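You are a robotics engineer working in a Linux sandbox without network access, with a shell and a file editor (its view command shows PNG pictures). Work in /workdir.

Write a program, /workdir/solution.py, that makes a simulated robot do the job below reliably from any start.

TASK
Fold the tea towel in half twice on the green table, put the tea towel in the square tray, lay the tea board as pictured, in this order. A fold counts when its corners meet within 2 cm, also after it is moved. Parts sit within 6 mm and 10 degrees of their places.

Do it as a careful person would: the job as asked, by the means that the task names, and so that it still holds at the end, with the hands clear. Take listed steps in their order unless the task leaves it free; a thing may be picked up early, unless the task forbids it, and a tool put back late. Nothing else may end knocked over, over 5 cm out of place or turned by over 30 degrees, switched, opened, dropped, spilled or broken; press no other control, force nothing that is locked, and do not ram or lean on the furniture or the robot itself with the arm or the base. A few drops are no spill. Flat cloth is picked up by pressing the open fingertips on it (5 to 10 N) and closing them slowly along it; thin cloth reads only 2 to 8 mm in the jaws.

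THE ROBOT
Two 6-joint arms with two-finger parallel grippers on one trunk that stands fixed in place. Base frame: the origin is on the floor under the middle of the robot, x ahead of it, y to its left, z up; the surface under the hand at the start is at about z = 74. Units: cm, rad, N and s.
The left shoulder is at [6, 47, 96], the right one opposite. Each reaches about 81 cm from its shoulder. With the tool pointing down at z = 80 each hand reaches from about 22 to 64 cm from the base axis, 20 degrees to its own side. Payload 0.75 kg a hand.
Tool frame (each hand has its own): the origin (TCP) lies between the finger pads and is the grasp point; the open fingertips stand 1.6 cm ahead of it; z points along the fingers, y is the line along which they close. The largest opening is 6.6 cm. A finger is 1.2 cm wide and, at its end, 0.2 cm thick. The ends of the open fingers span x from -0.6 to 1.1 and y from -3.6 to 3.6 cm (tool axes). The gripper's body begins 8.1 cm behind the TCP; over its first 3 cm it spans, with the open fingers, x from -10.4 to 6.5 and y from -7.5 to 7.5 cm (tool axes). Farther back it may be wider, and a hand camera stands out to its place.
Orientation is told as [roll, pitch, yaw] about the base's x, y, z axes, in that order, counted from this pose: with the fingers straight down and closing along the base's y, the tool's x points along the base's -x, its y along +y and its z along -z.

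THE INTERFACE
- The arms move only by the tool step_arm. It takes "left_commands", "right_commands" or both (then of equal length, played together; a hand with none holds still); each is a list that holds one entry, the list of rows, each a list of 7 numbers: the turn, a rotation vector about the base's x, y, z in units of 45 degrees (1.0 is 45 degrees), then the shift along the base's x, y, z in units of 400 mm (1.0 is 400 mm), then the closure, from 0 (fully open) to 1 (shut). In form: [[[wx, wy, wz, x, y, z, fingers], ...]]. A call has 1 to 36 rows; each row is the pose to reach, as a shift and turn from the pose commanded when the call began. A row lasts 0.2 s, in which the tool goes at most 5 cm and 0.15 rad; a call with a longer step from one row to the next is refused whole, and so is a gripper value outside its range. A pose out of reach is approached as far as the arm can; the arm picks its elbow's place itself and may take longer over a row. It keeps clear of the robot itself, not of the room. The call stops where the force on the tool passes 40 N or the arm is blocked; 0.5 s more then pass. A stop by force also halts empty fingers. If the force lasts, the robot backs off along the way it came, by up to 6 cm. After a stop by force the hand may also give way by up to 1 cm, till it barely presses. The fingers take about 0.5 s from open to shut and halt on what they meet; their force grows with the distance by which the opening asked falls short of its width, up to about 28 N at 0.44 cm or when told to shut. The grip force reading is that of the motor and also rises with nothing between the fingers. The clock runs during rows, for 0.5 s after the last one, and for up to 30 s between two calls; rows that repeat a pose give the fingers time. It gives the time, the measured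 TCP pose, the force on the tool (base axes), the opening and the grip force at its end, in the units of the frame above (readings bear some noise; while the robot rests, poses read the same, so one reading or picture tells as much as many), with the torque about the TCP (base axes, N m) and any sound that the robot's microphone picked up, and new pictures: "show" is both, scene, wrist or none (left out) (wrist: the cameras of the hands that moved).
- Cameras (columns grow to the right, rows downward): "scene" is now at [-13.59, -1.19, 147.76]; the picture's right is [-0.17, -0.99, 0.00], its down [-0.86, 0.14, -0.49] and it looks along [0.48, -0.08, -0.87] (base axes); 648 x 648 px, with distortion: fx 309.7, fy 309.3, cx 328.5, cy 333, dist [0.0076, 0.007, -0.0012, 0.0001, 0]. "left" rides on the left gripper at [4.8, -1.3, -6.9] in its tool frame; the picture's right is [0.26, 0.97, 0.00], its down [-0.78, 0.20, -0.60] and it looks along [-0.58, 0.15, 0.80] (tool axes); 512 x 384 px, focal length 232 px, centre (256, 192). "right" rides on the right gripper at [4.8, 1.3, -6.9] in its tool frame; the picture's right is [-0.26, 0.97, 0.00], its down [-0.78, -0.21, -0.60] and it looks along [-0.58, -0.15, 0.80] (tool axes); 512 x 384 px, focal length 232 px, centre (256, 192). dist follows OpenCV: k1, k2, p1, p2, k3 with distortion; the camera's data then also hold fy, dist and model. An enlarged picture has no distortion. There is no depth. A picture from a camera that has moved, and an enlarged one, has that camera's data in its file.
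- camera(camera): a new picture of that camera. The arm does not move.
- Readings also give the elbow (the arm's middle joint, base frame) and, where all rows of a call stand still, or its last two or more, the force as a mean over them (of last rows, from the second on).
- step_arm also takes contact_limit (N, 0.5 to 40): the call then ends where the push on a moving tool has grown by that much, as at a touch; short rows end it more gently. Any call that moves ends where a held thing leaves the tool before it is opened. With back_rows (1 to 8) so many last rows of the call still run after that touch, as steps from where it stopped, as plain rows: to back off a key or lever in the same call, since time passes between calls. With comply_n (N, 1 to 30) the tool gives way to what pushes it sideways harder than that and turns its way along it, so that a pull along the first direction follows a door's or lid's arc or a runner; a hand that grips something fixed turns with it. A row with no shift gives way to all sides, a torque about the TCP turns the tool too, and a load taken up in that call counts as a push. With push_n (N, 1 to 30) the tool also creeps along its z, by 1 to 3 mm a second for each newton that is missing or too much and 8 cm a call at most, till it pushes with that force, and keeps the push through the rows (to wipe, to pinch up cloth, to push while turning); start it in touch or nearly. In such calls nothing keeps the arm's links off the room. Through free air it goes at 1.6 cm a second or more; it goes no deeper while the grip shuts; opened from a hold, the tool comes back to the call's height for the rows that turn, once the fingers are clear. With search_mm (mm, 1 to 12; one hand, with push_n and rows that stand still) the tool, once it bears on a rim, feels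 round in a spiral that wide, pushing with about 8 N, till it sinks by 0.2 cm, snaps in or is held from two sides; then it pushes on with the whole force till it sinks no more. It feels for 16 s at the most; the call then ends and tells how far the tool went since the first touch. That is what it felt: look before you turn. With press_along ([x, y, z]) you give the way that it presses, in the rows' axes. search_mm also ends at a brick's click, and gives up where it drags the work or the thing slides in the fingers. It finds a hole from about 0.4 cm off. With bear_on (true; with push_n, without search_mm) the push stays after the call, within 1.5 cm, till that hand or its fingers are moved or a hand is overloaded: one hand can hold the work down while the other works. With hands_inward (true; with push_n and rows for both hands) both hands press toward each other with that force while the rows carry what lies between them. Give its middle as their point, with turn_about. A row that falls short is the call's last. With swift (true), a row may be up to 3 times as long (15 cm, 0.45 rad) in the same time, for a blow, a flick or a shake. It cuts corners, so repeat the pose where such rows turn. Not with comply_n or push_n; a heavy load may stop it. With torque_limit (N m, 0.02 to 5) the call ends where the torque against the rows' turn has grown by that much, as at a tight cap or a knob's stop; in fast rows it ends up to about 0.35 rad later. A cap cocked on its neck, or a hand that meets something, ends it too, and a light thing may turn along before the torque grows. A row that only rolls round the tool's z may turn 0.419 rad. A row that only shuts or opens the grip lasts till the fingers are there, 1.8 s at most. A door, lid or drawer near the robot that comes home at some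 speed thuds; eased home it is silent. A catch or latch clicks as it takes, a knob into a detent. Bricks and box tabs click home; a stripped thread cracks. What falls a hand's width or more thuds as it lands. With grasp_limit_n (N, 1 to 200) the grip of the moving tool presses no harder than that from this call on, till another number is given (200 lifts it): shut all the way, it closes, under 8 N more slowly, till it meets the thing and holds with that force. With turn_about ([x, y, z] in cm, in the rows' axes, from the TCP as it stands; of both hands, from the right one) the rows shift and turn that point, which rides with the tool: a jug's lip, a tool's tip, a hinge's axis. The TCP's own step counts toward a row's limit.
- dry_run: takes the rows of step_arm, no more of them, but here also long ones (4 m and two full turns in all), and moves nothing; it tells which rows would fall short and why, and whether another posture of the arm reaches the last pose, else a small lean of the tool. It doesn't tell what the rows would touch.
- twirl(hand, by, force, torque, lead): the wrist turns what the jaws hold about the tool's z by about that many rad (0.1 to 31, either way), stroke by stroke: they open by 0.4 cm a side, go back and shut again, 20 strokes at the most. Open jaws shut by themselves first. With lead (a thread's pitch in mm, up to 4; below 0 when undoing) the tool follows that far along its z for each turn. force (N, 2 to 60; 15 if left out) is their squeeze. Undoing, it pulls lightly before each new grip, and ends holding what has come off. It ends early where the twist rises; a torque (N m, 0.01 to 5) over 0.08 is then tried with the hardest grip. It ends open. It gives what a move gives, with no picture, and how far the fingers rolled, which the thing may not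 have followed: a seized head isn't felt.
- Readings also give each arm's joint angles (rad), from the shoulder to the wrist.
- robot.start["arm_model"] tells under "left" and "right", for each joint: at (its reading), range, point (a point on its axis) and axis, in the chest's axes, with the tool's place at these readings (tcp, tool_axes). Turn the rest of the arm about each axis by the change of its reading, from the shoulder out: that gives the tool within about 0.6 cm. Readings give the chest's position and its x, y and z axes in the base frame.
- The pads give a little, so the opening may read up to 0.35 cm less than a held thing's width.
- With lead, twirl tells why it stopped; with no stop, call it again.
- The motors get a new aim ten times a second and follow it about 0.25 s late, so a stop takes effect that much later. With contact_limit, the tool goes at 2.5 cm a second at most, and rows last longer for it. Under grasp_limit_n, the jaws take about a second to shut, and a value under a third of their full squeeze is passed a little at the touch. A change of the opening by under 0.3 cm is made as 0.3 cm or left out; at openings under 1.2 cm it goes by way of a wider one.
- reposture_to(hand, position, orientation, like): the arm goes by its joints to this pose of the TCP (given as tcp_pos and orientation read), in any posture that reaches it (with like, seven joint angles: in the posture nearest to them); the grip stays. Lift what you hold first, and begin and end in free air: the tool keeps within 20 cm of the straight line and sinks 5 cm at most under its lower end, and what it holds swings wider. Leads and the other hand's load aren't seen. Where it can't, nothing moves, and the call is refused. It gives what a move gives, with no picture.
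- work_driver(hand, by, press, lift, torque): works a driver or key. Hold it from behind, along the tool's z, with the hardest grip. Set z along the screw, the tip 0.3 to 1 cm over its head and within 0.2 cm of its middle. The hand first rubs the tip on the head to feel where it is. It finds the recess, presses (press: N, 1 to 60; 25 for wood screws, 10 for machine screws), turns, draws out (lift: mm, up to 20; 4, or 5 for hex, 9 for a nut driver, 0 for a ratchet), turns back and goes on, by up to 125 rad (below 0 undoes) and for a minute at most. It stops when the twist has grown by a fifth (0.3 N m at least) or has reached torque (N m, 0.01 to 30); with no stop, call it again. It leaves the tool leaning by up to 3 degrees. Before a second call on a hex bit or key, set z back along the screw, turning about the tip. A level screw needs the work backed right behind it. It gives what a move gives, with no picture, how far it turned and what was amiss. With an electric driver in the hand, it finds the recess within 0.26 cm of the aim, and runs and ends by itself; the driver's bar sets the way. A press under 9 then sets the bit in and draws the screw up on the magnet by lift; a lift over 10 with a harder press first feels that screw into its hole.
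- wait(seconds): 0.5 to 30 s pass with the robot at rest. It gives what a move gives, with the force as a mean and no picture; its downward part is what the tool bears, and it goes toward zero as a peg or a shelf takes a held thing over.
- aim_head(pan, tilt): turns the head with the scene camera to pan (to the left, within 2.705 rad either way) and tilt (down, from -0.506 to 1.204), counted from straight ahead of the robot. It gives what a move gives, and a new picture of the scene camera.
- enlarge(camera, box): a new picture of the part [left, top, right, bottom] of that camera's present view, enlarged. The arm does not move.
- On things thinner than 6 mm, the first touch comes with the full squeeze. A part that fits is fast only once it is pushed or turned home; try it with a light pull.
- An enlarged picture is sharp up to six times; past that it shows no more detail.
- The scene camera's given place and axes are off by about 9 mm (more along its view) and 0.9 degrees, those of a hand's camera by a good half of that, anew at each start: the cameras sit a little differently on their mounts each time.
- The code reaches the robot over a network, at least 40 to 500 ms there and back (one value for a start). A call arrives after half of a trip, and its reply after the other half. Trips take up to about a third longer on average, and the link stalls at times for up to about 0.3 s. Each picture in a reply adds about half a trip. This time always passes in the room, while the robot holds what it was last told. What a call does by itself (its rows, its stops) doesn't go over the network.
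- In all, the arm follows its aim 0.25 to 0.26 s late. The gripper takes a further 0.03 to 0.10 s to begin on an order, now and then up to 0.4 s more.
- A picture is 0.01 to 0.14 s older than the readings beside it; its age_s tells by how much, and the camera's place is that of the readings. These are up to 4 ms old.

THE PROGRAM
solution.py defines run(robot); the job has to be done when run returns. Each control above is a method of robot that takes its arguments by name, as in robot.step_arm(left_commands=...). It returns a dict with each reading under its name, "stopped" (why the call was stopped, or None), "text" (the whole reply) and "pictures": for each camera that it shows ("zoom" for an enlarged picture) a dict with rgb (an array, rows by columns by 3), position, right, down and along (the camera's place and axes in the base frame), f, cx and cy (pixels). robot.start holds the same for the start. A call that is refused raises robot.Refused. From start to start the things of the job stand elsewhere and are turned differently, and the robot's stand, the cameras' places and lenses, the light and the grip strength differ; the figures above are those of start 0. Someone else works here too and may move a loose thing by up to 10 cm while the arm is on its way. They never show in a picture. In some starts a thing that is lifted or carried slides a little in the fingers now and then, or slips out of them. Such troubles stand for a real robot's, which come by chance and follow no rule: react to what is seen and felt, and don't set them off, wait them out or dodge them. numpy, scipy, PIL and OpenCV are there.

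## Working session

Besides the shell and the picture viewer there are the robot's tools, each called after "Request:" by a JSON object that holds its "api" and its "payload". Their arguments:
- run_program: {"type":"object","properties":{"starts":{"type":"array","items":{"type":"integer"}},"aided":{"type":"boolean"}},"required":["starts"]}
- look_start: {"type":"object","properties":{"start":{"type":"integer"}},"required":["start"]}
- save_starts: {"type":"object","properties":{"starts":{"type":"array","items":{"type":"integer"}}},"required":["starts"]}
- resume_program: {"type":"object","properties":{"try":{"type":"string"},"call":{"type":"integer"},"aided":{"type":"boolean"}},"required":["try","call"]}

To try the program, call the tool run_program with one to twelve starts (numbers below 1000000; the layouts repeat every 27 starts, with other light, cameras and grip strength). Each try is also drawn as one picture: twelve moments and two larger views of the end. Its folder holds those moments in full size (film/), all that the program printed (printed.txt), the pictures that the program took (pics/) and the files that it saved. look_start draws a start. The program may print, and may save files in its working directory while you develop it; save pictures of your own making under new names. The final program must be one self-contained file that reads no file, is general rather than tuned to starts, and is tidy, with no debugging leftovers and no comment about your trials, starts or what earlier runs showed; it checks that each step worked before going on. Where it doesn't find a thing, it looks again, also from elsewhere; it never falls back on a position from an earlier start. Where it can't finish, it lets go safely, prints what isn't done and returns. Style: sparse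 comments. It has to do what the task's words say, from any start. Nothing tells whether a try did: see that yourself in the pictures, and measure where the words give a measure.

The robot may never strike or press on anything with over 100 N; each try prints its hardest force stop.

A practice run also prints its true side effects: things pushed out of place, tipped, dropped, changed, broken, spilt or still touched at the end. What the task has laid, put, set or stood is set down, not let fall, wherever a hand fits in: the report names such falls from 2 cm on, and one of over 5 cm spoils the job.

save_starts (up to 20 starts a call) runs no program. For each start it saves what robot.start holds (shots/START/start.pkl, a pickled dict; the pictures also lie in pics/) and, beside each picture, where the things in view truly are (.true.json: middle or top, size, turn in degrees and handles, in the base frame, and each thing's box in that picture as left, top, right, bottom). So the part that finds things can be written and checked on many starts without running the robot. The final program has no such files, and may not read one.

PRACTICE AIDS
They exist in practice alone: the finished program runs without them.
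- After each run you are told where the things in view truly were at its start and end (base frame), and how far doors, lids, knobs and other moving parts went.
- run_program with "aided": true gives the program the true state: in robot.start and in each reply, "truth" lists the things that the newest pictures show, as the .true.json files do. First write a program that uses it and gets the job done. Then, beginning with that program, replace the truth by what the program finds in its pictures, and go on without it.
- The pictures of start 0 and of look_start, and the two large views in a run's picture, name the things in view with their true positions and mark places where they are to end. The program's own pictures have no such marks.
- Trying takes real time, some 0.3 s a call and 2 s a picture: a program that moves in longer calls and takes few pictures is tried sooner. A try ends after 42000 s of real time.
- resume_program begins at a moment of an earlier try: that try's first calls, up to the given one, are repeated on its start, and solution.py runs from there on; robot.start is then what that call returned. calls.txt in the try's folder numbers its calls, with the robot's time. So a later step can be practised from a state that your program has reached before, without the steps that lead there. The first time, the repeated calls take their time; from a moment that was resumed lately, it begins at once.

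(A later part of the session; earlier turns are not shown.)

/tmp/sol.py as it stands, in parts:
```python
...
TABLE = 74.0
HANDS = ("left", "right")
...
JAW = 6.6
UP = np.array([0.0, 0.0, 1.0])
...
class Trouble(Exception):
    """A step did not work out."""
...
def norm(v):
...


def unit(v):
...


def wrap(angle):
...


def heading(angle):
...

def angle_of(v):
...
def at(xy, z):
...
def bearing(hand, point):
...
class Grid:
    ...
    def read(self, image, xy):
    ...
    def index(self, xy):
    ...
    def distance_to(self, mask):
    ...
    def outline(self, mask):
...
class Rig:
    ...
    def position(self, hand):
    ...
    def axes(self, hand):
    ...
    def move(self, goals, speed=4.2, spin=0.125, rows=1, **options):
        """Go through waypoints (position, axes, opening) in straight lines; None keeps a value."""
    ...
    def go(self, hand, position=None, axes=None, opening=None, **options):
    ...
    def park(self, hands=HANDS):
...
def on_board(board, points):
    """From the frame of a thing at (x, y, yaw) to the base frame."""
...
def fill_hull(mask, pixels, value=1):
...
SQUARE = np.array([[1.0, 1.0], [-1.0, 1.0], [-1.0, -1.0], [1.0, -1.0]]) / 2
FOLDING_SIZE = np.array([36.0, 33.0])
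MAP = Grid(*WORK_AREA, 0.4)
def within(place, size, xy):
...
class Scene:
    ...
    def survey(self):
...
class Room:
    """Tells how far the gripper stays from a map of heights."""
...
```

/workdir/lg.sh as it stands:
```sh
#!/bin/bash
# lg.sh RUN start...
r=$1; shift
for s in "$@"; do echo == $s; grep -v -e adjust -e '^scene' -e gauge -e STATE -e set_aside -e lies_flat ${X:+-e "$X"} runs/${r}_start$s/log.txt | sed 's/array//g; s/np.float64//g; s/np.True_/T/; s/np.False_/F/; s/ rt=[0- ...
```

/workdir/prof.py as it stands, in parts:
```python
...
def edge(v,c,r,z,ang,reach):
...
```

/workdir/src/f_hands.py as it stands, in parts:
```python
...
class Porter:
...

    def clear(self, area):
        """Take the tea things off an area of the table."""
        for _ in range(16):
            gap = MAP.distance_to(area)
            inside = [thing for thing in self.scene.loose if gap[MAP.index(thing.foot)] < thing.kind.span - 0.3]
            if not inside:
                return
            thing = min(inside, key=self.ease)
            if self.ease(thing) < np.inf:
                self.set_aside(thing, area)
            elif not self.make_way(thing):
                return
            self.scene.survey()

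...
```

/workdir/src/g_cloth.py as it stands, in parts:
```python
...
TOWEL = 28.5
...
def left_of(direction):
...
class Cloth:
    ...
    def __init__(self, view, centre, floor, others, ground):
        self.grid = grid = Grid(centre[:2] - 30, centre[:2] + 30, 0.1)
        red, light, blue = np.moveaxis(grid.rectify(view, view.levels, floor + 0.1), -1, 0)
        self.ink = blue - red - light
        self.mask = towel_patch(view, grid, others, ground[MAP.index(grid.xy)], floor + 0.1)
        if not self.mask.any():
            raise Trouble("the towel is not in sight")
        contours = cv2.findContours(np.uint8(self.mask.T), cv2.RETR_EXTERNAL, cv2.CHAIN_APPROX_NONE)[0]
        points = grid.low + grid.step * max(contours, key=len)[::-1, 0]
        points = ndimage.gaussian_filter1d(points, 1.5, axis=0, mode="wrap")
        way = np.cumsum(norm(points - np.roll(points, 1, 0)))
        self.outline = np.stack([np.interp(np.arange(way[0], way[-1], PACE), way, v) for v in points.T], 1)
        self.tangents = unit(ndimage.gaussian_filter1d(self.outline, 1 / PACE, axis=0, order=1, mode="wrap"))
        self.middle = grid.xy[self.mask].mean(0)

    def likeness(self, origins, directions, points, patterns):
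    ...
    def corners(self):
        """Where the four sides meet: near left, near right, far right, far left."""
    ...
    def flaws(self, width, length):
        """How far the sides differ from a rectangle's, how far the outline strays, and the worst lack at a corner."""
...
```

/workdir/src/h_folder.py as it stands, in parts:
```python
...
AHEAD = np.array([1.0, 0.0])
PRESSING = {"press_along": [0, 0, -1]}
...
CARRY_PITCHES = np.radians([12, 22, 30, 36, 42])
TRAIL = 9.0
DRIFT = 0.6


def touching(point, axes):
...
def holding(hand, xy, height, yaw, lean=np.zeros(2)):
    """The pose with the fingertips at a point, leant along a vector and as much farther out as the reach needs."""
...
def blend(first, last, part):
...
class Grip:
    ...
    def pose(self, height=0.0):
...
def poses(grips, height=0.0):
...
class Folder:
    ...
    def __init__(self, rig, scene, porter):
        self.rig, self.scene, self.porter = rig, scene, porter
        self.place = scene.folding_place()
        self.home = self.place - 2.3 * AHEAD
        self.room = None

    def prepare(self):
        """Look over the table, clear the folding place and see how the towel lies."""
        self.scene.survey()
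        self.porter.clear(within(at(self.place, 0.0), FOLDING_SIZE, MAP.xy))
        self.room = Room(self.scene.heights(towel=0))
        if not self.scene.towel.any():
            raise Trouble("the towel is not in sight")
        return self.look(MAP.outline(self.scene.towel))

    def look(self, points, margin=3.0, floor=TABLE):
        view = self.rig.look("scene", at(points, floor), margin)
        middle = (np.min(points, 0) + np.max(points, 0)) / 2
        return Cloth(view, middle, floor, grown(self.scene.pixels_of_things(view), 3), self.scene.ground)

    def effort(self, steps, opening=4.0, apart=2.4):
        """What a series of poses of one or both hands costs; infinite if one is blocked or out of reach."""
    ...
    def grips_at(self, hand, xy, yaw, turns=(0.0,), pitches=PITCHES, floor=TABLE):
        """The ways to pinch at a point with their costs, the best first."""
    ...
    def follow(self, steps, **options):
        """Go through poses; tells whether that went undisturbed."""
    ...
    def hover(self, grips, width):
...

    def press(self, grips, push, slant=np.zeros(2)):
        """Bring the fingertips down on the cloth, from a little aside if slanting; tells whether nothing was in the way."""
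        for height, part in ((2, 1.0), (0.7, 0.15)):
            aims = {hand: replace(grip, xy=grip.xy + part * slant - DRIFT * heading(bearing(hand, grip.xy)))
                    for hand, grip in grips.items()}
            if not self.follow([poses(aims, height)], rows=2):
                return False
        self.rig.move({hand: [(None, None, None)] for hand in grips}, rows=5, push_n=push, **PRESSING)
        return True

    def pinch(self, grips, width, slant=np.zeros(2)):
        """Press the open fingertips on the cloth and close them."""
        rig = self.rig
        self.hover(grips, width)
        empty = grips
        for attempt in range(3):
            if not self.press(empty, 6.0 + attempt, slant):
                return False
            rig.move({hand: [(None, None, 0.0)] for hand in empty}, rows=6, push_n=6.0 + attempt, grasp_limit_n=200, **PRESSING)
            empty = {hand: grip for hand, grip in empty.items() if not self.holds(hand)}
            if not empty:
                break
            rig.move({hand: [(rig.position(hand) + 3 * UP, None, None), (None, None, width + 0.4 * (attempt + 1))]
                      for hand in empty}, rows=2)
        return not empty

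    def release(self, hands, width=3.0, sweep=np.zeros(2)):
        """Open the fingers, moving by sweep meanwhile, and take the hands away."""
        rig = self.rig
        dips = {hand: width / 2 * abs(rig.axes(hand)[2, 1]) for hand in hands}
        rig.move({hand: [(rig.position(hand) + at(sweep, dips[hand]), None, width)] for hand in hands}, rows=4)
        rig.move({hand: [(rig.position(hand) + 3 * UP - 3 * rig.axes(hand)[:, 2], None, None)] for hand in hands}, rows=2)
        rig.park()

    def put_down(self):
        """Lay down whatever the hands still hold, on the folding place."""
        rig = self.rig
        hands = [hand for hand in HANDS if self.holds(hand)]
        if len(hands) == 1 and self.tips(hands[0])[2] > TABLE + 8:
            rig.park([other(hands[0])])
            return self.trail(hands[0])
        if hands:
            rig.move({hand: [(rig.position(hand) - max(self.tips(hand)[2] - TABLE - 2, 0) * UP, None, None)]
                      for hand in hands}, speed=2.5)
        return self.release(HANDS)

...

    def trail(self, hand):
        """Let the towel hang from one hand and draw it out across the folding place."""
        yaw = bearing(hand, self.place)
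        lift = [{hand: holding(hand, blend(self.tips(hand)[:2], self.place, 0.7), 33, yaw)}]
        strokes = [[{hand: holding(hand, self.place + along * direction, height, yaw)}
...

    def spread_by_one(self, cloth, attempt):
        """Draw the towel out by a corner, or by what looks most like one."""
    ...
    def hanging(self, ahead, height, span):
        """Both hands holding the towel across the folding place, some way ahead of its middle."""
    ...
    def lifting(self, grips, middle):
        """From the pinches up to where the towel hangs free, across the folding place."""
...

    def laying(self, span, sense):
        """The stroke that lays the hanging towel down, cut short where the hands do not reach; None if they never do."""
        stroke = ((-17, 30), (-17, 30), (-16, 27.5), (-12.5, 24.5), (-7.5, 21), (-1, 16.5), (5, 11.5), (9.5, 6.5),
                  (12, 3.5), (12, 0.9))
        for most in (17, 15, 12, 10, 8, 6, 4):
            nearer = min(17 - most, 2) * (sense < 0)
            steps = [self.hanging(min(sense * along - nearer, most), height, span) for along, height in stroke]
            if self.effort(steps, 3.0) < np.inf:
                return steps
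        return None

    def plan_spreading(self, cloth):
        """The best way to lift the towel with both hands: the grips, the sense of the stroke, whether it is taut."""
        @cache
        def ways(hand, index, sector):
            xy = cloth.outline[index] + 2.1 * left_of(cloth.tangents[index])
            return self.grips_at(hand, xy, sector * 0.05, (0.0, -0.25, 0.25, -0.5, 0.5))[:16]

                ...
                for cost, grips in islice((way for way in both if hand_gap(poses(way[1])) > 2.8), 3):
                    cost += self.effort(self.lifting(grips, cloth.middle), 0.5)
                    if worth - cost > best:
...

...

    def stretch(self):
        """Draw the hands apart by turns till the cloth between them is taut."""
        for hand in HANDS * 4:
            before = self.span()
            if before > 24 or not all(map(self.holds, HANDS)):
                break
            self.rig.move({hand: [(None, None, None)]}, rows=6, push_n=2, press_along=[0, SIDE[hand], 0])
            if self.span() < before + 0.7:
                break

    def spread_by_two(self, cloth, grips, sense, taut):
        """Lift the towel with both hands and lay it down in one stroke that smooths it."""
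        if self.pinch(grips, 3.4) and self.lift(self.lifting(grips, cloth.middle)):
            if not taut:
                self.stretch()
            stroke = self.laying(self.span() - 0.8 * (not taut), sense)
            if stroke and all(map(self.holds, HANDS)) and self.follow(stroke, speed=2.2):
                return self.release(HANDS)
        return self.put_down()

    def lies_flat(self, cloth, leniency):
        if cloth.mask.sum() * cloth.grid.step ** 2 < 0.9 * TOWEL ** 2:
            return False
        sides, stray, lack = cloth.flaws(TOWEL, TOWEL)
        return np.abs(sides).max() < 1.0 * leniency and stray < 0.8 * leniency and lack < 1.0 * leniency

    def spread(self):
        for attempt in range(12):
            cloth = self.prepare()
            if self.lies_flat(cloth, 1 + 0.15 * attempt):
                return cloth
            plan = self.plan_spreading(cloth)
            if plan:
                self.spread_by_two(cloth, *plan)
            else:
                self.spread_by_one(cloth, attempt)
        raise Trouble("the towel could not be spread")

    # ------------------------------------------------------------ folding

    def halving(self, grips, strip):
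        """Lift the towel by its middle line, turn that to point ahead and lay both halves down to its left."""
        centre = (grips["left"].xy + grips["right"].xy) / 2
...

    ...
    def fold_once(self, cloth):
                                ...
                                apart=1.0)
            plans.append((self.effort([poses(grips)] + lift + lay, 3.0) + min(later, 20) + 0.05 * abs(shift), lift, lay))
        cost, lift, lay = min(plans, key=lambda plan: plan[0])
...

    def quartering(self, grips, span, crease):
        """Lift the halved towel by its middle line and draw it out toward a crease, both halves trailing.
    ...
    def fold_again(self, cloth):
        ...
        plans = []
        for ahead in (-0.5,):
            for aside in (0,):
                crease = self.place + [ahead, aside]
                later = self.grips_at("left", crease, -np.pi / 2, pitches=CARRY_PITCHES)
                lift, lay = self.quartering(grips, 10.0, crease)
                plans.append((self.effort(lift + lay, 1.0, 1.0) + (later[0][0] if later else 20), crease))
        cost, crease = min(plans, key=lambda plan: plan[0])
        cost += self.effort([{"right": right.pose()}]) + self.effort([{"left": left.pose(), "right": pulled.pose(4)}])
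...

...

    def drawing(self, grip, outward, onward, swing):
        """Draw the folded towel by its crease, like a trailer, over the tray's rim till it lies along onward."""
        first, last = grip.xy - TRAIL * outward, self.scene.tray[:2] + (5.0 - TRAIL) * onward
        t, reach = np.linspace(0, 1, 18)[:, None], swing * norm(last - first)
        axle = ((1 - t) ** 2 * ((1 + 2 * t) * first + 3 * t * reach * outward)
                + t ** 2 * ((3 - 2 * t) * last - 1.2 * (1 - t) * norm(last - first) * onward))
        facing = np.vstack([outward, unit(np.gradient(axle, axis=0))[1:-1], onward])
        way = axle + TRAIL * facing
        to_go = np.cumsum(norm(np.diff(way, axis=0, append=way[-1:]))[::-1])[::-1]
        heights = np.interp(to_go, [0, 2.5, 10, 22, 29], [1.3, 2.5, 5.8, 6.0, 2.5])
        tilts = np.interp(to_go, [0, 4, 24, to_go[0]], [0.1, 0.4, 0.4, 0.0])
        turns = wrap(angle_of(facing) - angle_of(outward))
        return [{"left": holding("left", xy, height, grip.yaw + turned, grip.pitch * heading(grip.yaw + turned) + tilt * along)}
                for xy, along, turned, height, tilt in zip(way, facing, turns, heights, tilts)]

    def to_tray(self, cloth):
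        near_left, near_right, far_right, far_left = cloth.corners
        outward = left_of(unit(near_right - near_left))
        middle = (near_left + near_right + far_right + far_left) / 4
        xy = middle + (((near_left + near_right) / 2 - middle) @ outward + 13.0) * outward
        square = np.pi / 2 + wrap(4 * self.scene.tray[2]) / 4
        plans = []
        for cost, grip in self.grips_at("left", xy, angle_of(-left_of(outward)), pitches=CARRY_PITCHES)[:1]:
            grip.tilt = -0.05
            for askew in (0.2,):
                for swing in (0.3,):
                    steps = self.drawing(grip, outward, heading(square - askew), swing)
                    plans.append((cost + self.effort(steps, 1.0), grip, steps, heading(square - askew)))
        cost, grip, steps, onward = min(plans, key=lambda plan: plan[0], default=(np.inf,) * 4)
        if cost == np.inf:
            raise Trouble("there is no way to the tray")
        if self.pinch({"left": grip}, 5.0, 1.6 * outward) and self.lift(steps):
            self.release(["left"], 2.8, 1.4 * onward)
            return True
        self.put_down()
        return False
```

View /workdir/pics/a.png

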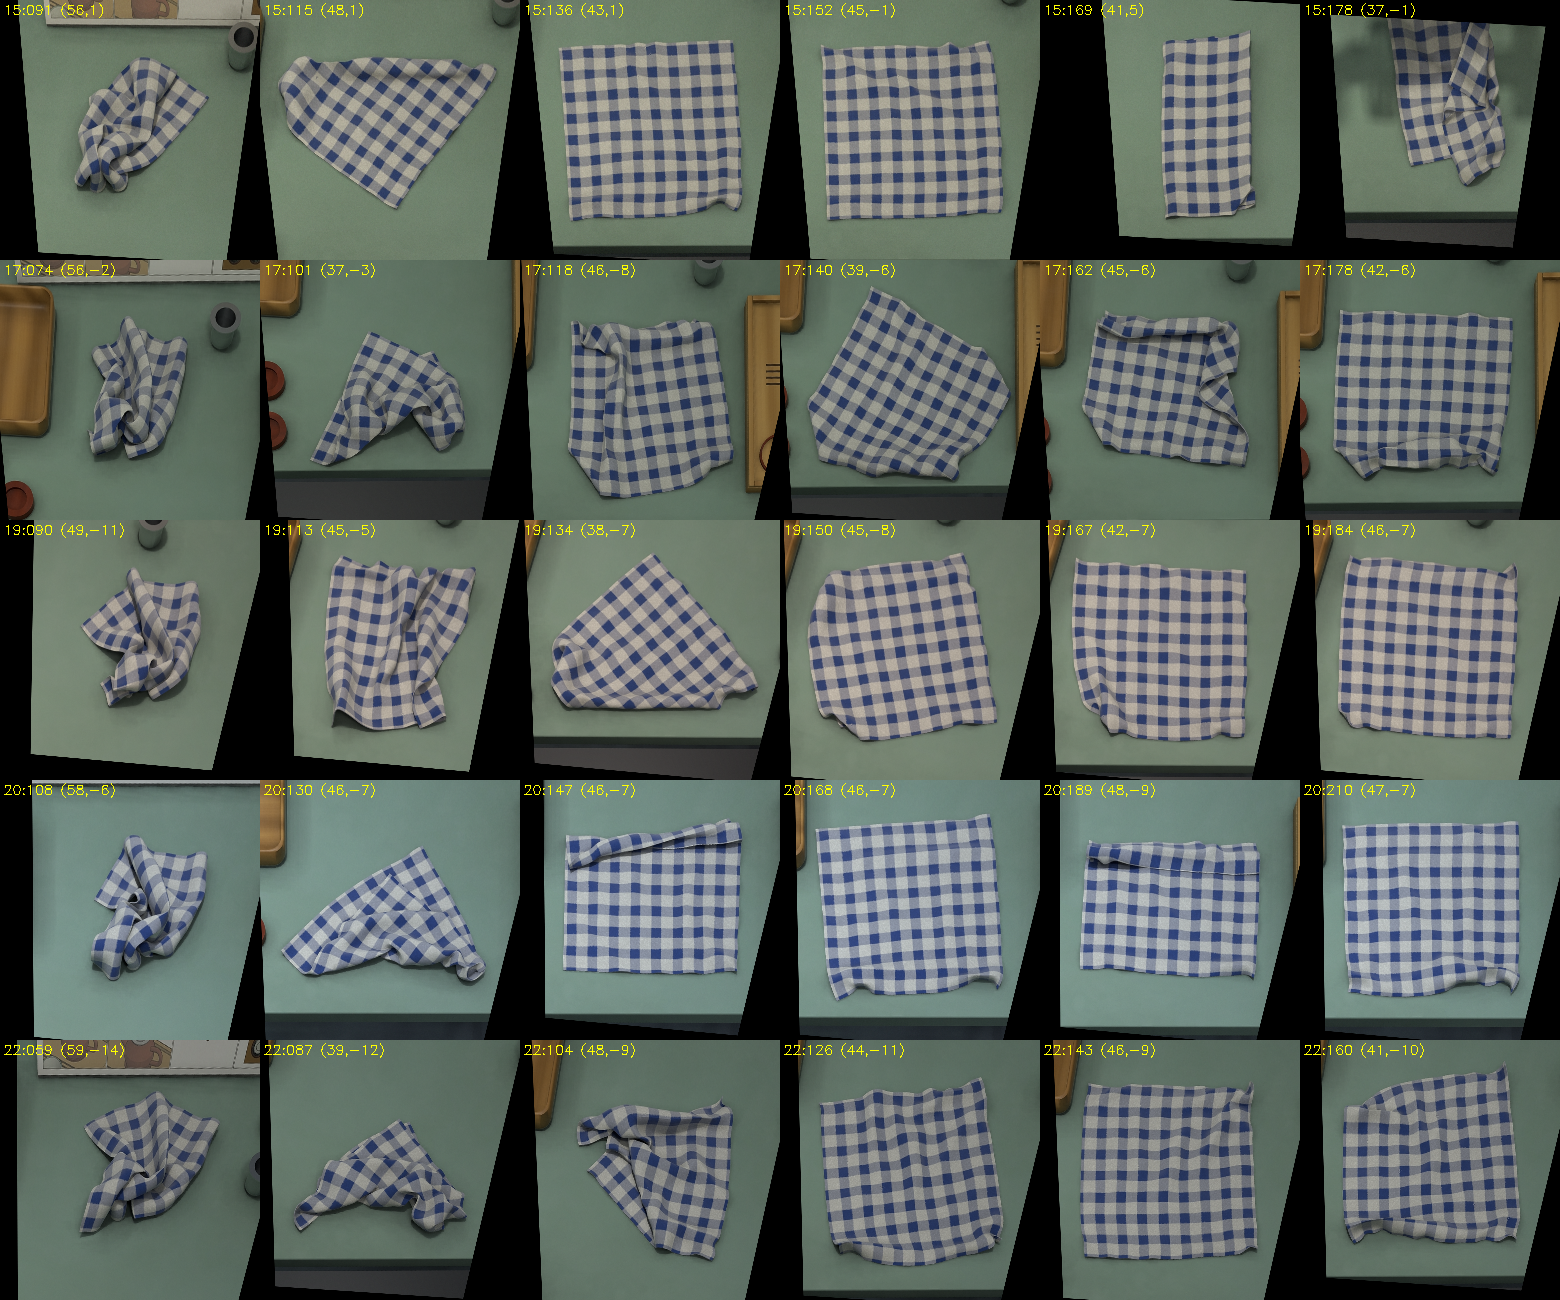

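```bash
cd /workdir && W=210 X='flaws' ./lg.sh 026 12 14 20 22 | grep -v -e zone -e stretch | sed "s/'tip-aim', ([^)]*)//g" | cut -c1-150; python3 mont.py pics/a.png 3 520 runs/026_start12/s074.png runs/026_start12/s128.png runs/026_start14/s125.png runs/026_start14/s142.png runs/026_start20/s168.png runs/026_start22/s143.png
```

```text
== 12
#57 t=77.0 SNAP [[40.5, 2.6, 0.1], [49.7, -6.8, 0.1], [60.5, -13.5, 0.1], [58.8, 7.6, 0.1]] top 79.7
 plan 24.0 (1, F)
#63 t=95.0 pinch True [('left', ([59.25, 3.15]), 304, 42, , 0.23), ('right', ([ 60.13, -11.19]), 49, 36, , 0.18)]
 span 15.3 [[12.4, -10.4, 3.6], [5.8, 4.4, -0.1]]
#74 t=116.2 SNAP [[31.9, 14.9, 0.1], [30.8, -13.7, 0.1], [58.9, -13.4, 0.1], [59.1, 11.2, 0.1]] top 75.9
 plan 34.1 (-1, T)
#80 t=134.9 pinch True [('left', ([33.69, 10.39]), -95, 22, , 0.29), ('right', ([32.8 , -9.88]), 89, 12, , 0.36)]
 [call 81 stopped] stopped in row 3 (right hand): the held thing left the tool; the commanded pose is now the
#81-85 t=144.0 put_down -> None
#90 t=145.0 SNAP [[30.5, 15.4, 1.5], [29.0, -12.1, 0.1], [57.5, -12.4, 0.1], [57.1, 14.7, 0.1]] top 76.2
 plan 34.2 (-1, F)
#96 t=159.5 pinch True [('left', ([32.29, 10.93]), -106, 22, , 0.23), ('right', ([31.31, -8.48]), 86, 12, , 0.22)]
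 span 19.2 [[8.8, -9.3, 5.2], [-9.4, -6.5, -5.4]]
#107 t=181.3 SNAP [[26.8, 13.7, 0.9], [27.9, -13.3, 0.6], [55.9, -12.3, 0.2], [49.1, 14.0, 0.1]] top 75.8
 plan 32.6 (-1, T)
#118 t=205.1 pinch True [('left', ([48.84, 13.23]), -163, 0, , 0.2), ('right', ([31.6 , 12.11]), 20, 48, , 0.18)]
#128 t=226.0 SNAP [[29.5, -13.8, 0.4], [57.0, -12.8, 0.2], [55.0, 15.5, 0.3], [29.1, 10.1, 0.1]] top 76.3
 plan 33.9 (1, T)
#134 t=244.7 pinch True [('left', ([53.5, 11.1]), 275, 22, , 0.32), ('right', ([55.05, -8.66]), 80, 30, , 0.25)]
#144 t=263.5 SNAP [[32.3, -15.2, 0.6], [60.2, -13.7, 0.3], [58.3, 13.5, 1.2], [32.7, 10.0, 0.1]] top 76.3
== 14
#74 t=105.5 SNAP [[44.7, 4.7, 0.1], [45.7, -7.1, 0.1], [57.1, -11.8, 0.1], [58.5, 6.2, 0.1]] top 79.5
 plan 17.9 (1, F)
#80 t=118.1 pinch True [('left', ([55.3 , 2.48]), 298, 36, , 0.22), ('right', ([ 54.61, -10.82]), 60, 36, , 0.16)]
 span 13.9 [[12.2, -9.5, 3.2], [9.9, 8.2, 3.3]]
#91 t=140.4 SNAP [[34.3, 14.4, 0.2], [33.0, -13.9, 0.9], [57.8, -11.9, 0.1], [55.6, 9.8, 0.1]] top 77.9
 plan 33.0 (-1, F)
#97 t=159.1 pinch True [('left', ([35.78, 9.72]), -100, 22, , 0.23), ('right', ([34.67, -9.49]), 95, 12, , 0.63)]
 span 19.7 [[12.1, -10.5, 3.7], [5.5, 5.2, -0.7]]
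#108 t=179.8 SNAP [[28.0, 14.1, 0.7], [28.2, -13.4, 0.3], [56.4, -11.8, 0.1], [51.7, 15.2, 0.1]] top 76.2
 plan 33.8 (-1, F)
#114 t=197.8 pinch True [('left', ([30.31, 9.03]), -106, 30, , 0.65), ('right', ([30.11, -9.74]), 89, 12, , 0.59)]
 span 19.2 [[7.2, -5.9, 3.9], [-8.9, -5.9, -3.6]]
#125 t=223.4 SNAP [[27.3, 13.9, 0.2], [27.4, -13.5, 0.1], [54.6, -12.5, 0.1], [53.7, 15.5, 0.1]] top 76.6
 plan 33.4 (1, F)
#131 t=238.1 pinch True [('left', ([52.11, 10.99]), 278, 12, , 0.23), ('right', ([52.82, -8.72]), 97, 30, , 0.22)]
 span 19.8 [[6.9, -9.2, 3.9], [-6.9, -3.3, -2.0]]
#142 t=259.0 SNAP [[31.5, 16.5, 0.1], [29.7, -11.6, 0.2], [57.9, -13.4, 0.1], [58.7, 14.5, 0.1]] top 75.7
#148 t=273.0 pinch True [('left', ([45.86, 14.1 ]), -94, 0, , 0.23), ('right', ([ 43.76, -11.31]), -94, 0, , 0.23)]
#143-154 t=292.0 fold_once -> True
#159 t=293.0 SNAP [[26.0, 4.9, 0.1], [54.6, 5.9, 0.1], [54.8, 6.3, 0.1], [26.3, 5.9, 0.1]] top 75.7
#165 t=306.3 pinch True [('left', ([27.41, 3.35]), -88, 36, , 0.67), ('right', ([27.71, -6.57]), 92, 36, , 0.32)]
#168 t=315.0 SNAP [[37.0, -6.0, 2.8], [31.4, -7.3, 0.1], [27.7, 5.6, 0.9], [45.3, 3.9, 12.8]] top 88.5
#167-168 t=315.0 near_end [28.65 -0.84] -> ([28.83 -4.27],[-0.23 0.97])
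#170 t=318.8 SNAP [[36.7, -5.9, 1.1], [31.4, -7.3, 0.1], [27.8, 5.7, 0.9], [32.8, 1.7, 4.3]] top 80.1
#169-170 t=318.8 near_end [28.83 -4.27] -> ([28.75 -4.05],[-0.13 0.99])
#160-174 t=328.1 fold_again -> True
#179 t=329.1 SNAP [[36.1, -6.7, 1.0], [31.3, -7.4, 0.1], [27.6, 5.7, 0.9], [29.3, 1.2, 0.3]] top 77.7
#185 t=341.5 pinch True [('left', ([28.44, 2.71]), -81, 0, , 0.77)]
#180-190 t=359.8 to_tray -> True
#191 t=359.8 SNAP tray [[56.8, 19.8, 81.1], [65.9, 26.4, 75.8], [53.5, 39.7, 75.7], [67.0, 19.3, 74.1]] open 0.27 top 81.7 jaws [6.61, 6.5]
== 20
#108 t=172.5 SNAP [[50.0, -0.2, 0.1], [57.5, -8.2, 0.1], [66.2, -15.6, 0.2], [60.0, -0.3, 0.1]] top 79.7
 plan 20.4 (-1, F)
#114 t=192.2 pinch True [('left', ([52.27, -2.16]), -74, 36, , 0.22), ('right', ([ 63.63, -16.4 ]), 178, -30, , 0.2)]
 span 24.0 [[9.6, -8.3, 2.9], [11.6, 6.7, 3.8]]
#130 t=227.4 SNAP [[38.4, 10.6, 1.1], [55.5, -12.0, 0.6], [37.9, -19.0, 0.5], [51.1, -6.8, 0.6]] top 77.3
 plan 32.5 (1, F)
#136 t=246.4 pinch True [('left', ([40.54, 6.39]), 315, 12, , 0.19), ('right', ([52.08, -9.75]), 106, 30, , 0.2)]
 span 20.2 [[8.5, -10.1, 3.1], [13.6, 10.3, 3.5]]
#147 t=269.3 SNAP [[51.6, 5.7, 1.8], [60.6, -20.0, 0.1], [35.3, -21.2, 0.9], [35.9, 6.7, 0.1]] top 76.1
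 plan 33.5 (-1, T)
#158 t=299.9 pinch True [('left', ([38. , 2.62]), -92, 22, , 0.23), ('right', ([ 37.64, -16.49]), 95, 12, , 0.2)]
#168 t=320.7 SNAP [[59.2, 8.4, 0.1], [61.4, -19.6, 0.5], [33.4, -21.0, 0.2], [31.5, 4.9, 0.1]] top 75.7
 plan 33.4 (1, T)
#179 t=347.7 pinch True [('left', ([57.61, 3.94]), 304, 30, , 0.19), ('right', ([ 58.8 , -13.71]), 89, 42, , 0.22)]
#189 t=368.6 SNAP [[58.5, 4.3, 0.6], [58.5, -22.6, 0.1], [36.4, -22.1, 0.7], [38.2, 5.7, 0.1]] top 77.0
 plan 33.9 (-1, T)
#200 t=399.9 pinch True [('left', ([40.53, 1.72]), -89, 12, , 0.22), ('right', ([ 39.38, -18.03]), 92, 22, , 0.74)]
#210 t=421.3 SNAP [[59.9, 7.2, 0.2], [60.4, -21.1, 0.4], [32.7, -20.0, 0.6], [33.1, 6.3, 0.1]] top 76.4
== 22
#59 t=83.2 SNAP [[47.9, -5.9, 1.2], [54.9, -19.1, 0.1], [66.0, -24.7, 0.1], [65.7, -6.7, 0.1]] top 79.8
 plan 22.6 (-1, F)
#75 t=120.2 pinch True [('left', ([51.72, -8.23]), -37, 48, , 0.16), ('right', ([ 65.93, -22.81]), 169, -30, , 0.35)]
 span 22.2 [[9.3, -12.0, 3.3], [10.4, 5.7, 3.6]]
#87 t=145.4 SNAP [[28.5, 2.7, 0.8], [46.3, -15.0, 0.2], [32.8, -21.6, 0.1], [46.7, -13.3, 0.4]] top 78.5
 plan 25.6 (1, F)
#93 t=165.2 pinch True [('left', ([31.95, 0.72]), 309, 12, , 0.39), ('right', ([ 43.01, -11.72]), 123, 36, , 0.2)]
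 span 17.2 [[7.1, -9.3, 4.2], [8.8, 4.5, 2.7]]
#104 t=187.1 SNAP [[52.1, 2.8, 0.3], [48.1, 1.5, 0.2], [33.4, -18.6, 0.4], [59.1, -20.2, 1.2]] top 78.2
 plan 30.2 (-1, F)
#115 t=217.8 pinch True [('left', ([ 36.05, -17.06]), -43, 48, , 0.2), ('right', ([ 52.15, -19.6 ]), 166, 12, , 0.23)]
 span 17.0 [[5.1, -8.9, 1.9], [9.1, 5.4, 0.9]]
#126 t=240.4 SNAP [[58.1, -22.4, 0.6], [54.4, 3.7, 0.2], [30.1, 0.3, 0.1], [31.7, -25.3, 1.4]] top 76.8
 plan 31.1 (1, F)
#132 t=256.5 pinch True [('left', ([52.73, -1.24]), 295, 36, , 0.2), ('right', ([ 56.05, -21.8 ]), 109, 0, , 0.23)]
 span 21.1 [[9.6, -12.0, 3.1], [7.3, 5.5, 0.0]]
#143 t=278.1 SNAP [[58.9, -21.5, 1.3], [59.7, 4.3, 0.1], [31.6, 5.0, 0.4], [32.4, -22.7, 1.0]] top 75.9
 plan 33.8 (-1, F)
#149 t=293.2 pinch True [('left', ([33.58, 0.84]), -92, 12, , 0.2), ('right', ([ 33.87, -18.56]), 100, 30, , 0.2)]
 span 18.8 [[11.7, -17.1, 4.5], [8.9, 7.5, 3.2]]
#160 t=315.0 SNAP [[57.3, -21.8, 1.9], [48.8, 3.0, 0.1], [29.5, 2.2, 0.3], [29.8, -23.9, 0.9]] top 76.8
```

View /workdir/pics/a.png

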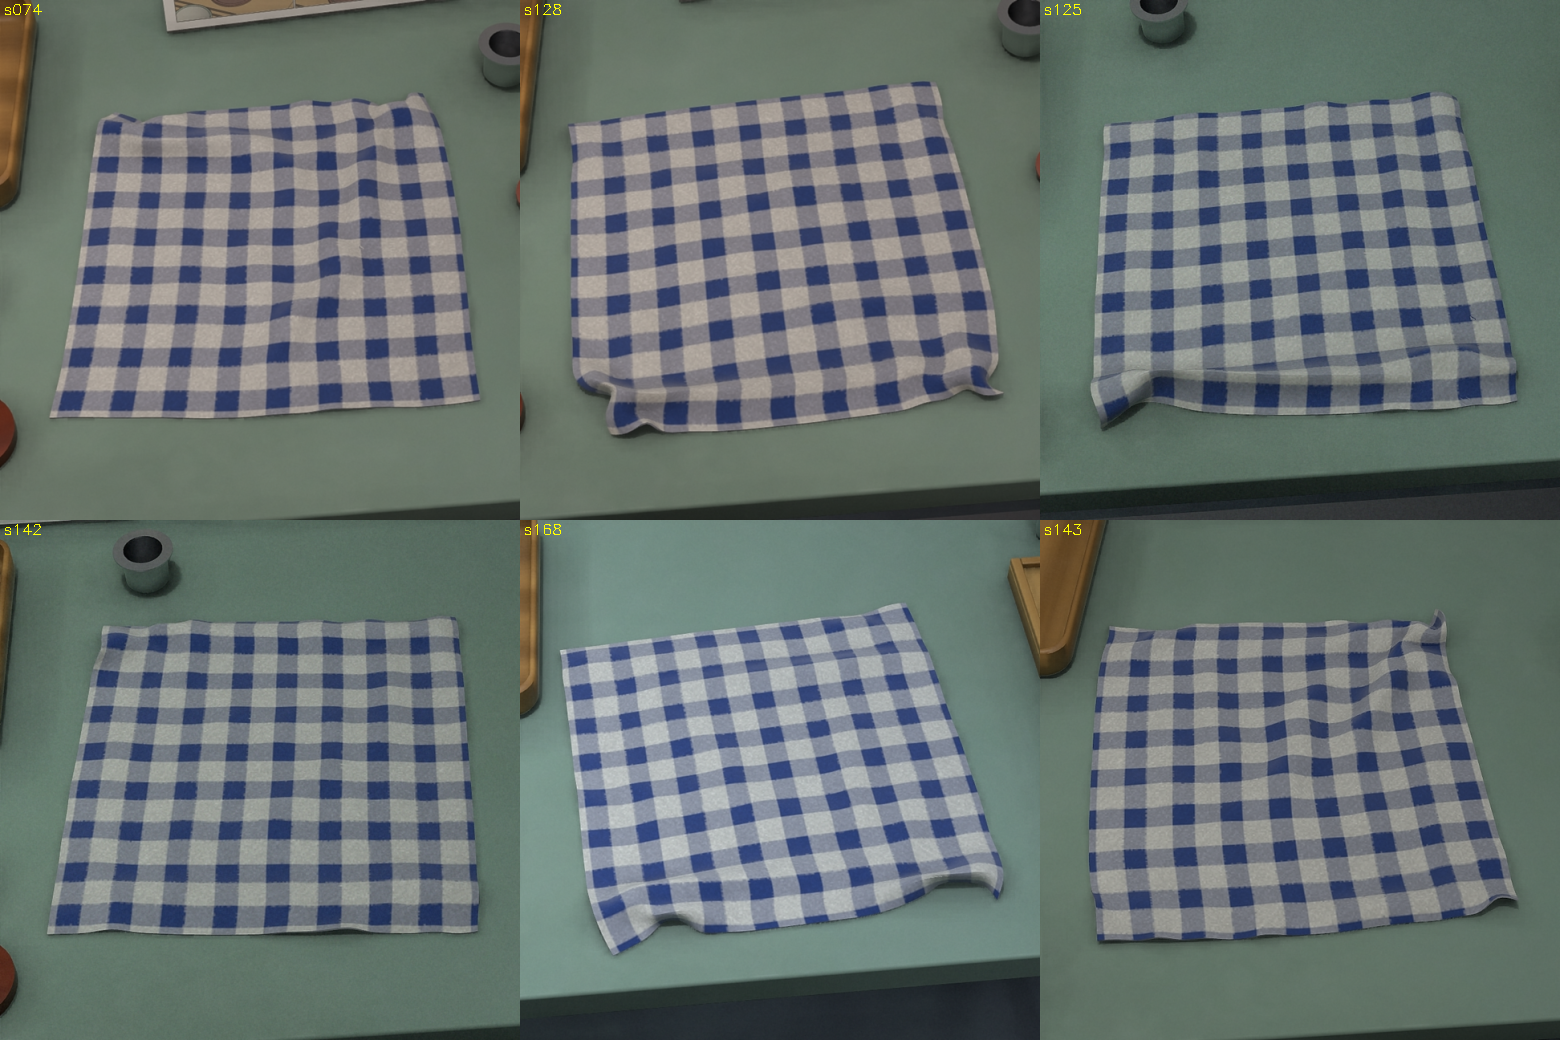

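```bash
cd /workdir && cp -r src /tmp/src_ctx10 && python3 - <<'E'
import re
p='src/h_folder.py'; s=open(p).read()
def rep(a,b,n=1):
    global s
    assert s.count(a)>=1,a
    s=s.replace(a,b,n)
def block(start,end,new):
    global s
    i=s.index(start); j=s.index(end,i) if end else len(s); s=s[:i]+new+s[j:]
rep('''DRIFT = 0.6
''','''DRIFT = 0.6
INSET = 3.6
''')
rep('''        self.room = None
''','''        self.room = self.free = None
''')
block('    def prepare(self):','    def look(self','''    def prepare(self, area=False):
        """Look over the table, clear the folding place and see how the towel lies."""
        self.scene.survey()
        self.porter.clear(within(at(self.place, 0.0), FOLDING_SIZE, MAP.xy) | area)
        self.map_room()
        if not self.scene.towel.any():
            raise Trouble("the towel is not in sight")
        return self.look(MAP.outline(self.scene.towel))

    def map_room(self):
        heights = self.scene.heights(towel=0)
        self.room = Room(heights)
        self.free = MAP.distance_to((heights > TABLE) | ~self.scene.ground)

    def crowding(self, middle, size):
        """What it costs to let the towel cover a rectangle that comes near other things or the table's edge."""
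        return 5 * max(0, 1.5 - self.free[within(at(middle, 0.0), np.array(size), MAP.xy)].min()) ** 2

''')
rep('''    def put_down(self):''','''    def unpinch(self, hands, width):
        """Open the fingers while they press on the cloth, which irons out what they held."""
        self.rig.move({hand: [(None, None, None)] for hand in hands}, rows=4, push_n=3.0, **PRESSING)
        self.rig.move({hand: [(None, None, width)] for hand in hands}, rows=6, push_n=3.0, **PRESSING)
        self.leave(hands)

    def leave(self, hands):
        rig = self.rig
        rig.move({hand: [(rig.position(hand) + 3 * UP - 3 * rig.axes(hand)[:, 2], None, None)] for hand in hands}, rows=2)
        rig.park()

    def put_down(self):''')
rep('''        rig.move({hand: [(rig.position(hand) + 3 * UP - 3 * rig.axes(hand)[:, 2], None, None)] for hand in hands}, rows=2)
        rig.park()

    def unpinch''','''        self.leave(hands)

    def unpinch''')
rep('''    def trail(self, hand):''','''    def fetch(self, cloth):
        """Press on the crumpled towel and slide it to where both hands reach all round it."""
        goal = np.array([self.place[0] + 1, np.clip(0, self.place[1] - 5, self.place[1] + 5)])
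        ways = [(cost + self.effort([{hand: replace(grip, xy=goal).pose()}]), hand, grip) for hand in HANDS
                for cost, grip in self.grips_at(hand, cloth.middle, bearing(hand, cloth.middle), (0.0, -0.3, 0.3))[:4]]
        cost, hand, grip = min(ways, key=lambda way: way[0], default=(np.inf,) * 3)
        if cost == np.inf or norm(goal - cloth.middle) < 4:
            return False
        self.hover({hand: grip}, JAW)
        if self.press({hand: grip}, 3.0):
            self.rig.go(hand, at(goal - cloth.middle, 0.0) + self.rig.position(hand), speed=1.0, push_n=3.0, **PRESSING)
        self.leave([hand])
        return True

    def trail(self, hand):''')
block('    def laying(self','    def plan_spreading','''    def laying(self, span, sense):
        """The stroke that lays the hanging towel down, as long as the hands reach; None if they never do.

        Coming down, the hands go back a little, so that the hem and its corners do not get under the towel.
        """
        drop = TOWEL - INSET - 1.7
        parts = np.array([0, 0, 0.04, 0.17, 0.35, 0.58, 0.78, 0.92, 0.98, 0.9, 1])
        heights = (drop + 5, drop + 5, drop + 2.8, drop, drop - 3.7, drop - 8.2, 10.5, 7, 4.5, 1.0, 0.7)
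        for most in (17, 15, 13, 11.5, 10, 8, 6, 4):
            first, last = (-17, min(14.2 - INSET, most)) if sense > 0 else (most, INSET - 16.2)
            steps = [self.hanging(ahead, height, span) for ahead, height in zip(blend(first, last, parts), heights)]
            if self.effort(steps, 3.0) < np.inf:
                return steps
        return None

''')
rep('cloth.outline[index] + 2.1 * left_of','cloth.outline[index] + INSET * left_of')
rep('cost += self.effort(self.lifting(grips, cloth.middle), 0.5)','cost += self.effort(self.lifting(grips, cloth.middle), 0.5) + 2.5 * (sense < 0)')
block('    def stretch(self','    def lies_flat','''    def stretch(self):
        """Draw the hands apart till the cloth between them holds them back."""
        span = self.span()
        while span < 23 and all(map(self.holds, HANDS)):
            before = span
            stopped = not self.follow([self.hanging(0, 30, span + 2)], rows=3)
            span = self.span()
            if stopped or span < before + 1.0:
                return span - 1.0
        return span

    def spread_by_two(self, cloth, grips, sense, taut):
        """Lift the towel with both hands and lay it down in one stroke that smooths it."""
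        if self.pinch(grips, 3.4) and self.lift(self.lifting(grips, cloth.middle)):
            stroke = self.laying(self.span() if taut else self.stretch(), sense)
            if stroke and all(map(self.holds, HANDS)) and self.follow(stroke, speed=2.2):
                return self.unpinch(HANDS, 4.4) if INSET > 3 else self.release(HANDS)
        return self.put_down()

''')
block('    def lies_flat','    # ------------------------------------------------------------ folding','''    def lies_flat(self, cloth, leniency):
        if cloth.area < 0.88 * TOWEL ** 2:
            return False
        sides, stray, lack = cloth.flaws(TOWEL, TOWEL)
        return np.abs(sides).max() < 1.6 * leniency and stray < 1.3 * leniency and lack < 1.5 * leniency

    def spread(self):
        cloth = self.prepare()
        if cloth.area < 0.6 * TOWEL ** 2 and self.fetch(cloth):
            cloth = self.prepare()
        for attempt in range(12):
            if self.lies_flat(cloth, 1 + 0.1 * attempt):
                return cloth
            plan = self.plan_spreading(cloth)
            if plan:
                self.spread_by_two(cloth, *plan)
            else:
                self.spread_by_one(cloth, attempt)
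            cloth = self.prepare()
        raise Trouble("the towel could not be spread")

''')
rep('''            plans.append((self.effort([poses(grips)] + lift + lay, 3.0) + min(later, 20) + 0.05 * abs(shift), lift, lay))''',
'''            later = min(later, 20) + self.crowding(strip + [0, 1], (TOWEL, 16)) + 0.05 * abs(shift)
            plans.append((self.effort([poses(grips)] + lift + lay, 3.0) + later, lift, lay))''')
rep('''        for ahead in (-0.5,):
            for aside in (0,):
                crease = self.place + [ahead, aside]
                later = self.grips_at("left", crease, -np.pi / 2, pitches=CARRY_PITCHES)
                lift, lay = self.quartering(grips, 10.0, crease)
                plans.append((self.effort(lift + lay, 1.0, 1.0) + (later[0][0] if later else 20), crease))
''','''        for ahead in (-2.0, -0.5, 1.5):
            for aside in np.arange(-6, 10, 3):
                crease = self.place + [ahead, aside]
                later = min(self.plan_drawing(crease - 7 * AHEAD, AHEAD, hasty=True)[0], 20)
                lift, lay = self.quartering(grips, 10.0, crease)
                later += self.crowding(crease - 7 * AHEAD, (16, 15)) + 0.1 * abs(ahead + 0.5)
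                plans.append((self.effort(lift + lay, 1.0, 1.0) + later, crease))
''')
block('    def drawing(self',None,'''    def drawing(self, grip, outward, onward, swing):
        """Draw the folded towel by its crease, like a trailer, over the tray's rim till it lies along onward.

        Gives the poses, the patch of table that the towel sweeps, and how sharply it turns.
        """
        first, last = grip.xy - TRAIL * outward, self.scene.tray[:2] + (5.3 - TRAIL) * onward
        t, reach = np.linspace(0, 1, 18)[:, None], swing * norm(last - first)
        axle = ((1 - t) ** 2 * ((1 + 2 * t) * first + 3 * t * reach * outward)
                + t ** 2 * ((3 - 2 * t) * last - 1.2 * (1 - t) * norm(last - first) * onward))
        facing = np.vstack([outward, unit(np.gradient(axle, axis=0))[1:-1], onward])
        way = axle + TRAIL * facing
        to_go = np.cumsum(norm(np.diff(way, axis=0, append=way[-1:]))[::-1])[::-1]
        heights = np.interp(to_go, [0, 2.5, 10, 22, 29], [1.3, 2.5, 5.8, 6.0, 2.5])
        tilts = np.interp(to_go, [0, 4, 0.6 * to_go[0], to_go[0]], [0.1, 0.4, 0.4, 0.0])
        turns = np.unwrap(wrap(angle_of(facing) - angle_of(outward)))
        steps = [{"left": holding("left", xy, height, grip.yaw + turned, grip.pitch * heading(grip.yaw + turned) + tilt * along)}
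                 for xy, along, turned, height, tilt in zip(way, facing, turns, heights, tilts)]
        swept = np.zeros(MAP.shape, np.uint8)
        for middle, along in zip(way - 5.3 * facing, facing):
            fill_hull(swept, np.stack(MAP.index(on_board(np.append(middle, angle_of(along)), 17 * SQUARE))[::-1], 1))
        return steps, swept > 0, np.abs(np.diff(turns)).sum()

    def plan_drawing(self, middle, outward, hasty=False):
        """The best way into the tray for the folded towel: its cost, the grip, the poses, the patch swept, the last heading."""
        scene = self.scene
        things = [MAP.index(thing.foot) + (thing.kind.span,) for thing in scene.loose]
        plans = [(np.inf,) * 5]
        for cost, grip in self.grips_at("left", middle + 5.8 * outward, angle_of(-left_of(outward)), pitches=CARRY_PITCHES)[:2 - hasty]:
            grip.tilt = -0.05
            for askew in (0.0, 0.25, 0.7) if hasty else (-0.3, -0.15, 0.0, 0.2, 0.35, 0.7, 1.25, 1.55):
                for swing in (0.3,) if hasty else (0.15, 0.3, 0.45):
                    onward = heading(np.pi / 2 + wrap(4 * scene.tray[2]) / 4 - askew)
                    steps, swept, turning = self.drawing(grip, outward, onward, swing)
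                    gap = MAP.distance_to(swept)
                    hindrance = 2 * sum(gap[row, column] < span for row, column, span in things)
                    hindrance += 0.5 * np.sum(swept & (scene.clutter > TABLE + 1)) + 0.02 * np.sum(swept & ~scene.ground)
                    fit = 1.5 * np.sin(2 * askew) ** 4 + 0.8 * turning + 2 * abs(swing - 0.3)
                    plans.append((cost + self.effort(steps, 1.0) + hindrance + fit, grip, steps, swept, onward))
        return min(plans, key=lambda plan: plan[0])

    def to_tray(self, cloth):
        for cleared in (False, True):
            near_left, near_right, far_right, far_left = cloth.corners
            outward = left_of(unit(near_right - near_left))
            middle = cloth.corners.mean(0)
            middle += (((near_left + near_right) / 2 - middle) @ outward + 7.2) * outward
            cost, grip, steps, swept, onward = self.plan_drawing(middle, outward)
            if cost == np.inf:
                raise Trouble("there is no way to the tray")
            if cleared or not self.porter.standing_in(swept):
                break
            cloth = self.prepare(swept)
        if self.pinch({"left": grip}, 5.0) and self.lift(steps):
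            self.release(["left"], 2.8, 1.4 * onward)
            return True
        self.put_down()
        return False
''')
rep('''    def press(self, grips, push, slant=np.zeros(2)):
        """Bring the fingertips down on the cloth, from a little aside if slanting; tells whether nothing was in the way."""
        for height, part in ((2, 1.0), (0.7, 0.15)):
            aims = {hand: replace(grip, xy=grip.xy + part * slant - DRIFT * heading(bearing(hand, grip.xy)))
                    for hand, grip in grips.items()}
            if not self.follow([poses(aims, height)], rows=2):
                return False
''','''    def press(self, grips, push):
        """Bring the fingertips down on the cloth; tells whether nothing was in the way."""
        aims = {hand: replace(grip, xy=grip.xy - DRIFT * heading(bearing(hand, grip.xy))) for hand, grip in grips.items()}
        if not all(self.follow([poses(aims, height)], rows=2) for height in (2, 0.7)):
            return False
''')
rep('def pinch(self, grips, width, slant=np.zeros(2)):','def pinch(self, grips, width):')
rep('self.press(empty, 6.0 + attempt, slant)','self.press(empty, 6.0 + attempt)')
open(p,'w').write(s)
p='src/f_hands.py'; s=open(p).read()
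rep('''    def clear(self, area):
        """Take the tea things off an area of the table."""
        for _ in range(16):
            gap = MAP.distance_to(area)
            inside = [thing for thing in self.scene.loose if gap[MAP.index(thing.foot)] < thing.kind.span - 0.3]
''','''    def standing_in(self, area):
        gap = MAP.distance_to(area)
        return [thing for thing in self.scene.loose if gap[MAP.index(thing.foot)] < thing.kind.span - 0.3]

    def clear(self, area):
        """Take the tea things off an area of the table."""
        for _ in range(16):
            inside = self.standing_in(area)
''')
open(p,'w').write(s)
p='src/g_cloth.py'; s=open(p).read()
rep('''        self.middle = grid.xy[self.mask].mean(0)
''','''        self.middle, self.area = grid.xy[self.mask].mean(0), self.mask.sum() * grid.step ** 2
''')
open(p,'w').write(s)
E
grep -n "def on_board" -A4 src/*.py; grep -n "def fill_hull" -A5 src/*.py; grep -n "def facing" -A12 src/*.py; cat ff.py
```

```text
src/b_board.py:28:def on_board(board, points):
src/b_board.py-29-    """From the frame of a thing at (x, y, yaw) to the base frame."""
src/b_board.py-30-    points = np.asarray(points, float)
src/b_board.py-31-    n = points.shape[-1]
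src/b_board.py-32-    return points @ rz(board[2])[:n, :n].T + at(board, 0.0)[:n]
src/c_things.py:60:def fill_hull(mask, pixels, value=1):
src/c_things.py-61-    hull = cv2.convexHull(np.round(np.reshape(pixels, (-1, 2))).astype(np.int32))
src/c_things.py-62-    cv2.fillConvexPoly(mask, hull, value)
src/c_things.py-63-    return mask
src/c_things.py-64-
src/c_things.py-65-
src/b_board.py:154:def facing(position, target, off_axis, spin):
src/b_board.py-155-    """Tool axes that show the hand camera a target at an angle from the fingers."""
src/b_board.py-156-    sight = unit(target - position - 7 * UP)
src/b_board.py-157-    return turn(sight * spin) @ rz(angle_of(sight)) @ ry(off_axis - np.arccos(-sight[2])) @ FINGERS_DOWN
src/b_board.py-158-
src/b_board.py-159-
src/b_board.py-160-# Per view: x, y (for the right hand from the board), z, the angle off the fingers, the roll about the line of sight.
src/b_board.py-161-CALIBRATION_VIEWS = [
src/b_board.py-162-    {"left": (30, 8, 100, 0.25, -0.6), "right": (6, 2, 100, 0.2, -1.0)},
src/b_board.py-163-    {"left": (50, 35, 99, 0.4, -1.1), "right": (-19, 6, 96, 0.6, -1.1)},
src/b_board.py-164-    {"left": (26, 39, 105, 0.4, 0.5), "right": (-19, 12, 93, 0.2, -0.3)},
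src/b_board.py-165-    {"left": (51, 6, 102, 0.5, 0.9), "right": (-11, -11, 93, 0.2, 0.7)},
src/b_board.py-166-    {"left": (28, 6, 100, 0.6, 1.2), "right": (4, -13, 99, 0.2, 0.8)},
from fake import *
import sys
np.set_printoptions(precision=1)
for s in range(27):
    S=fake_scene(s); P=Porter(None,S); S.survey=lambda:None
    def carry(t,p,pl): t.foot=p.foot; return True
    P.carry=carry; F=Folder(None,S,P); P.clear(within(at(F.place,0.),FOLDING_SIZE,MAP.xy)); F.room=Room(S.heights(towel=0))
    out=[]
    def why(steps,o):
        return 's%.1f r%.1f g%.1f'%(max(strain(h,*p) for st in steps for h,p in st.items()),min(F.room.spare(*p,o) for st in steps for p in st.values()),min(hand_gap(st) for st in steps) if len(steps[0])==2 else 9)
    for sense in (1,-1): out.append(f'lay{sense}: '+why(F.laying(20,sense),.5))
    for sense in (1,-1):
        out.append(f'pin{sense}:'+','.join(str([round(np.degrees(w[1].pitch)) for w in F.grips_at(h,F.home+[sense*12.2,sd*10],-sd*np.pi/2,(0,-.25,.25,-.5,.5))[:1]]) for h,sd in SIDE.items()))
    out.append('mid:'+','.join(str([round(np.degrees(w[1].pitch)) for w in F.grips_at(h,F.home+[0,sd*12.7],-np.pi/2)[:1]]) for h,sd in SIDE.items()))
    print(s,F.place,'front %.0f'%MAP.xy[S.ground&(abs(MAP.xy[...,1]-F.place[1])<15)][:,0].min(),' | '.join(out),flush=True)
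```

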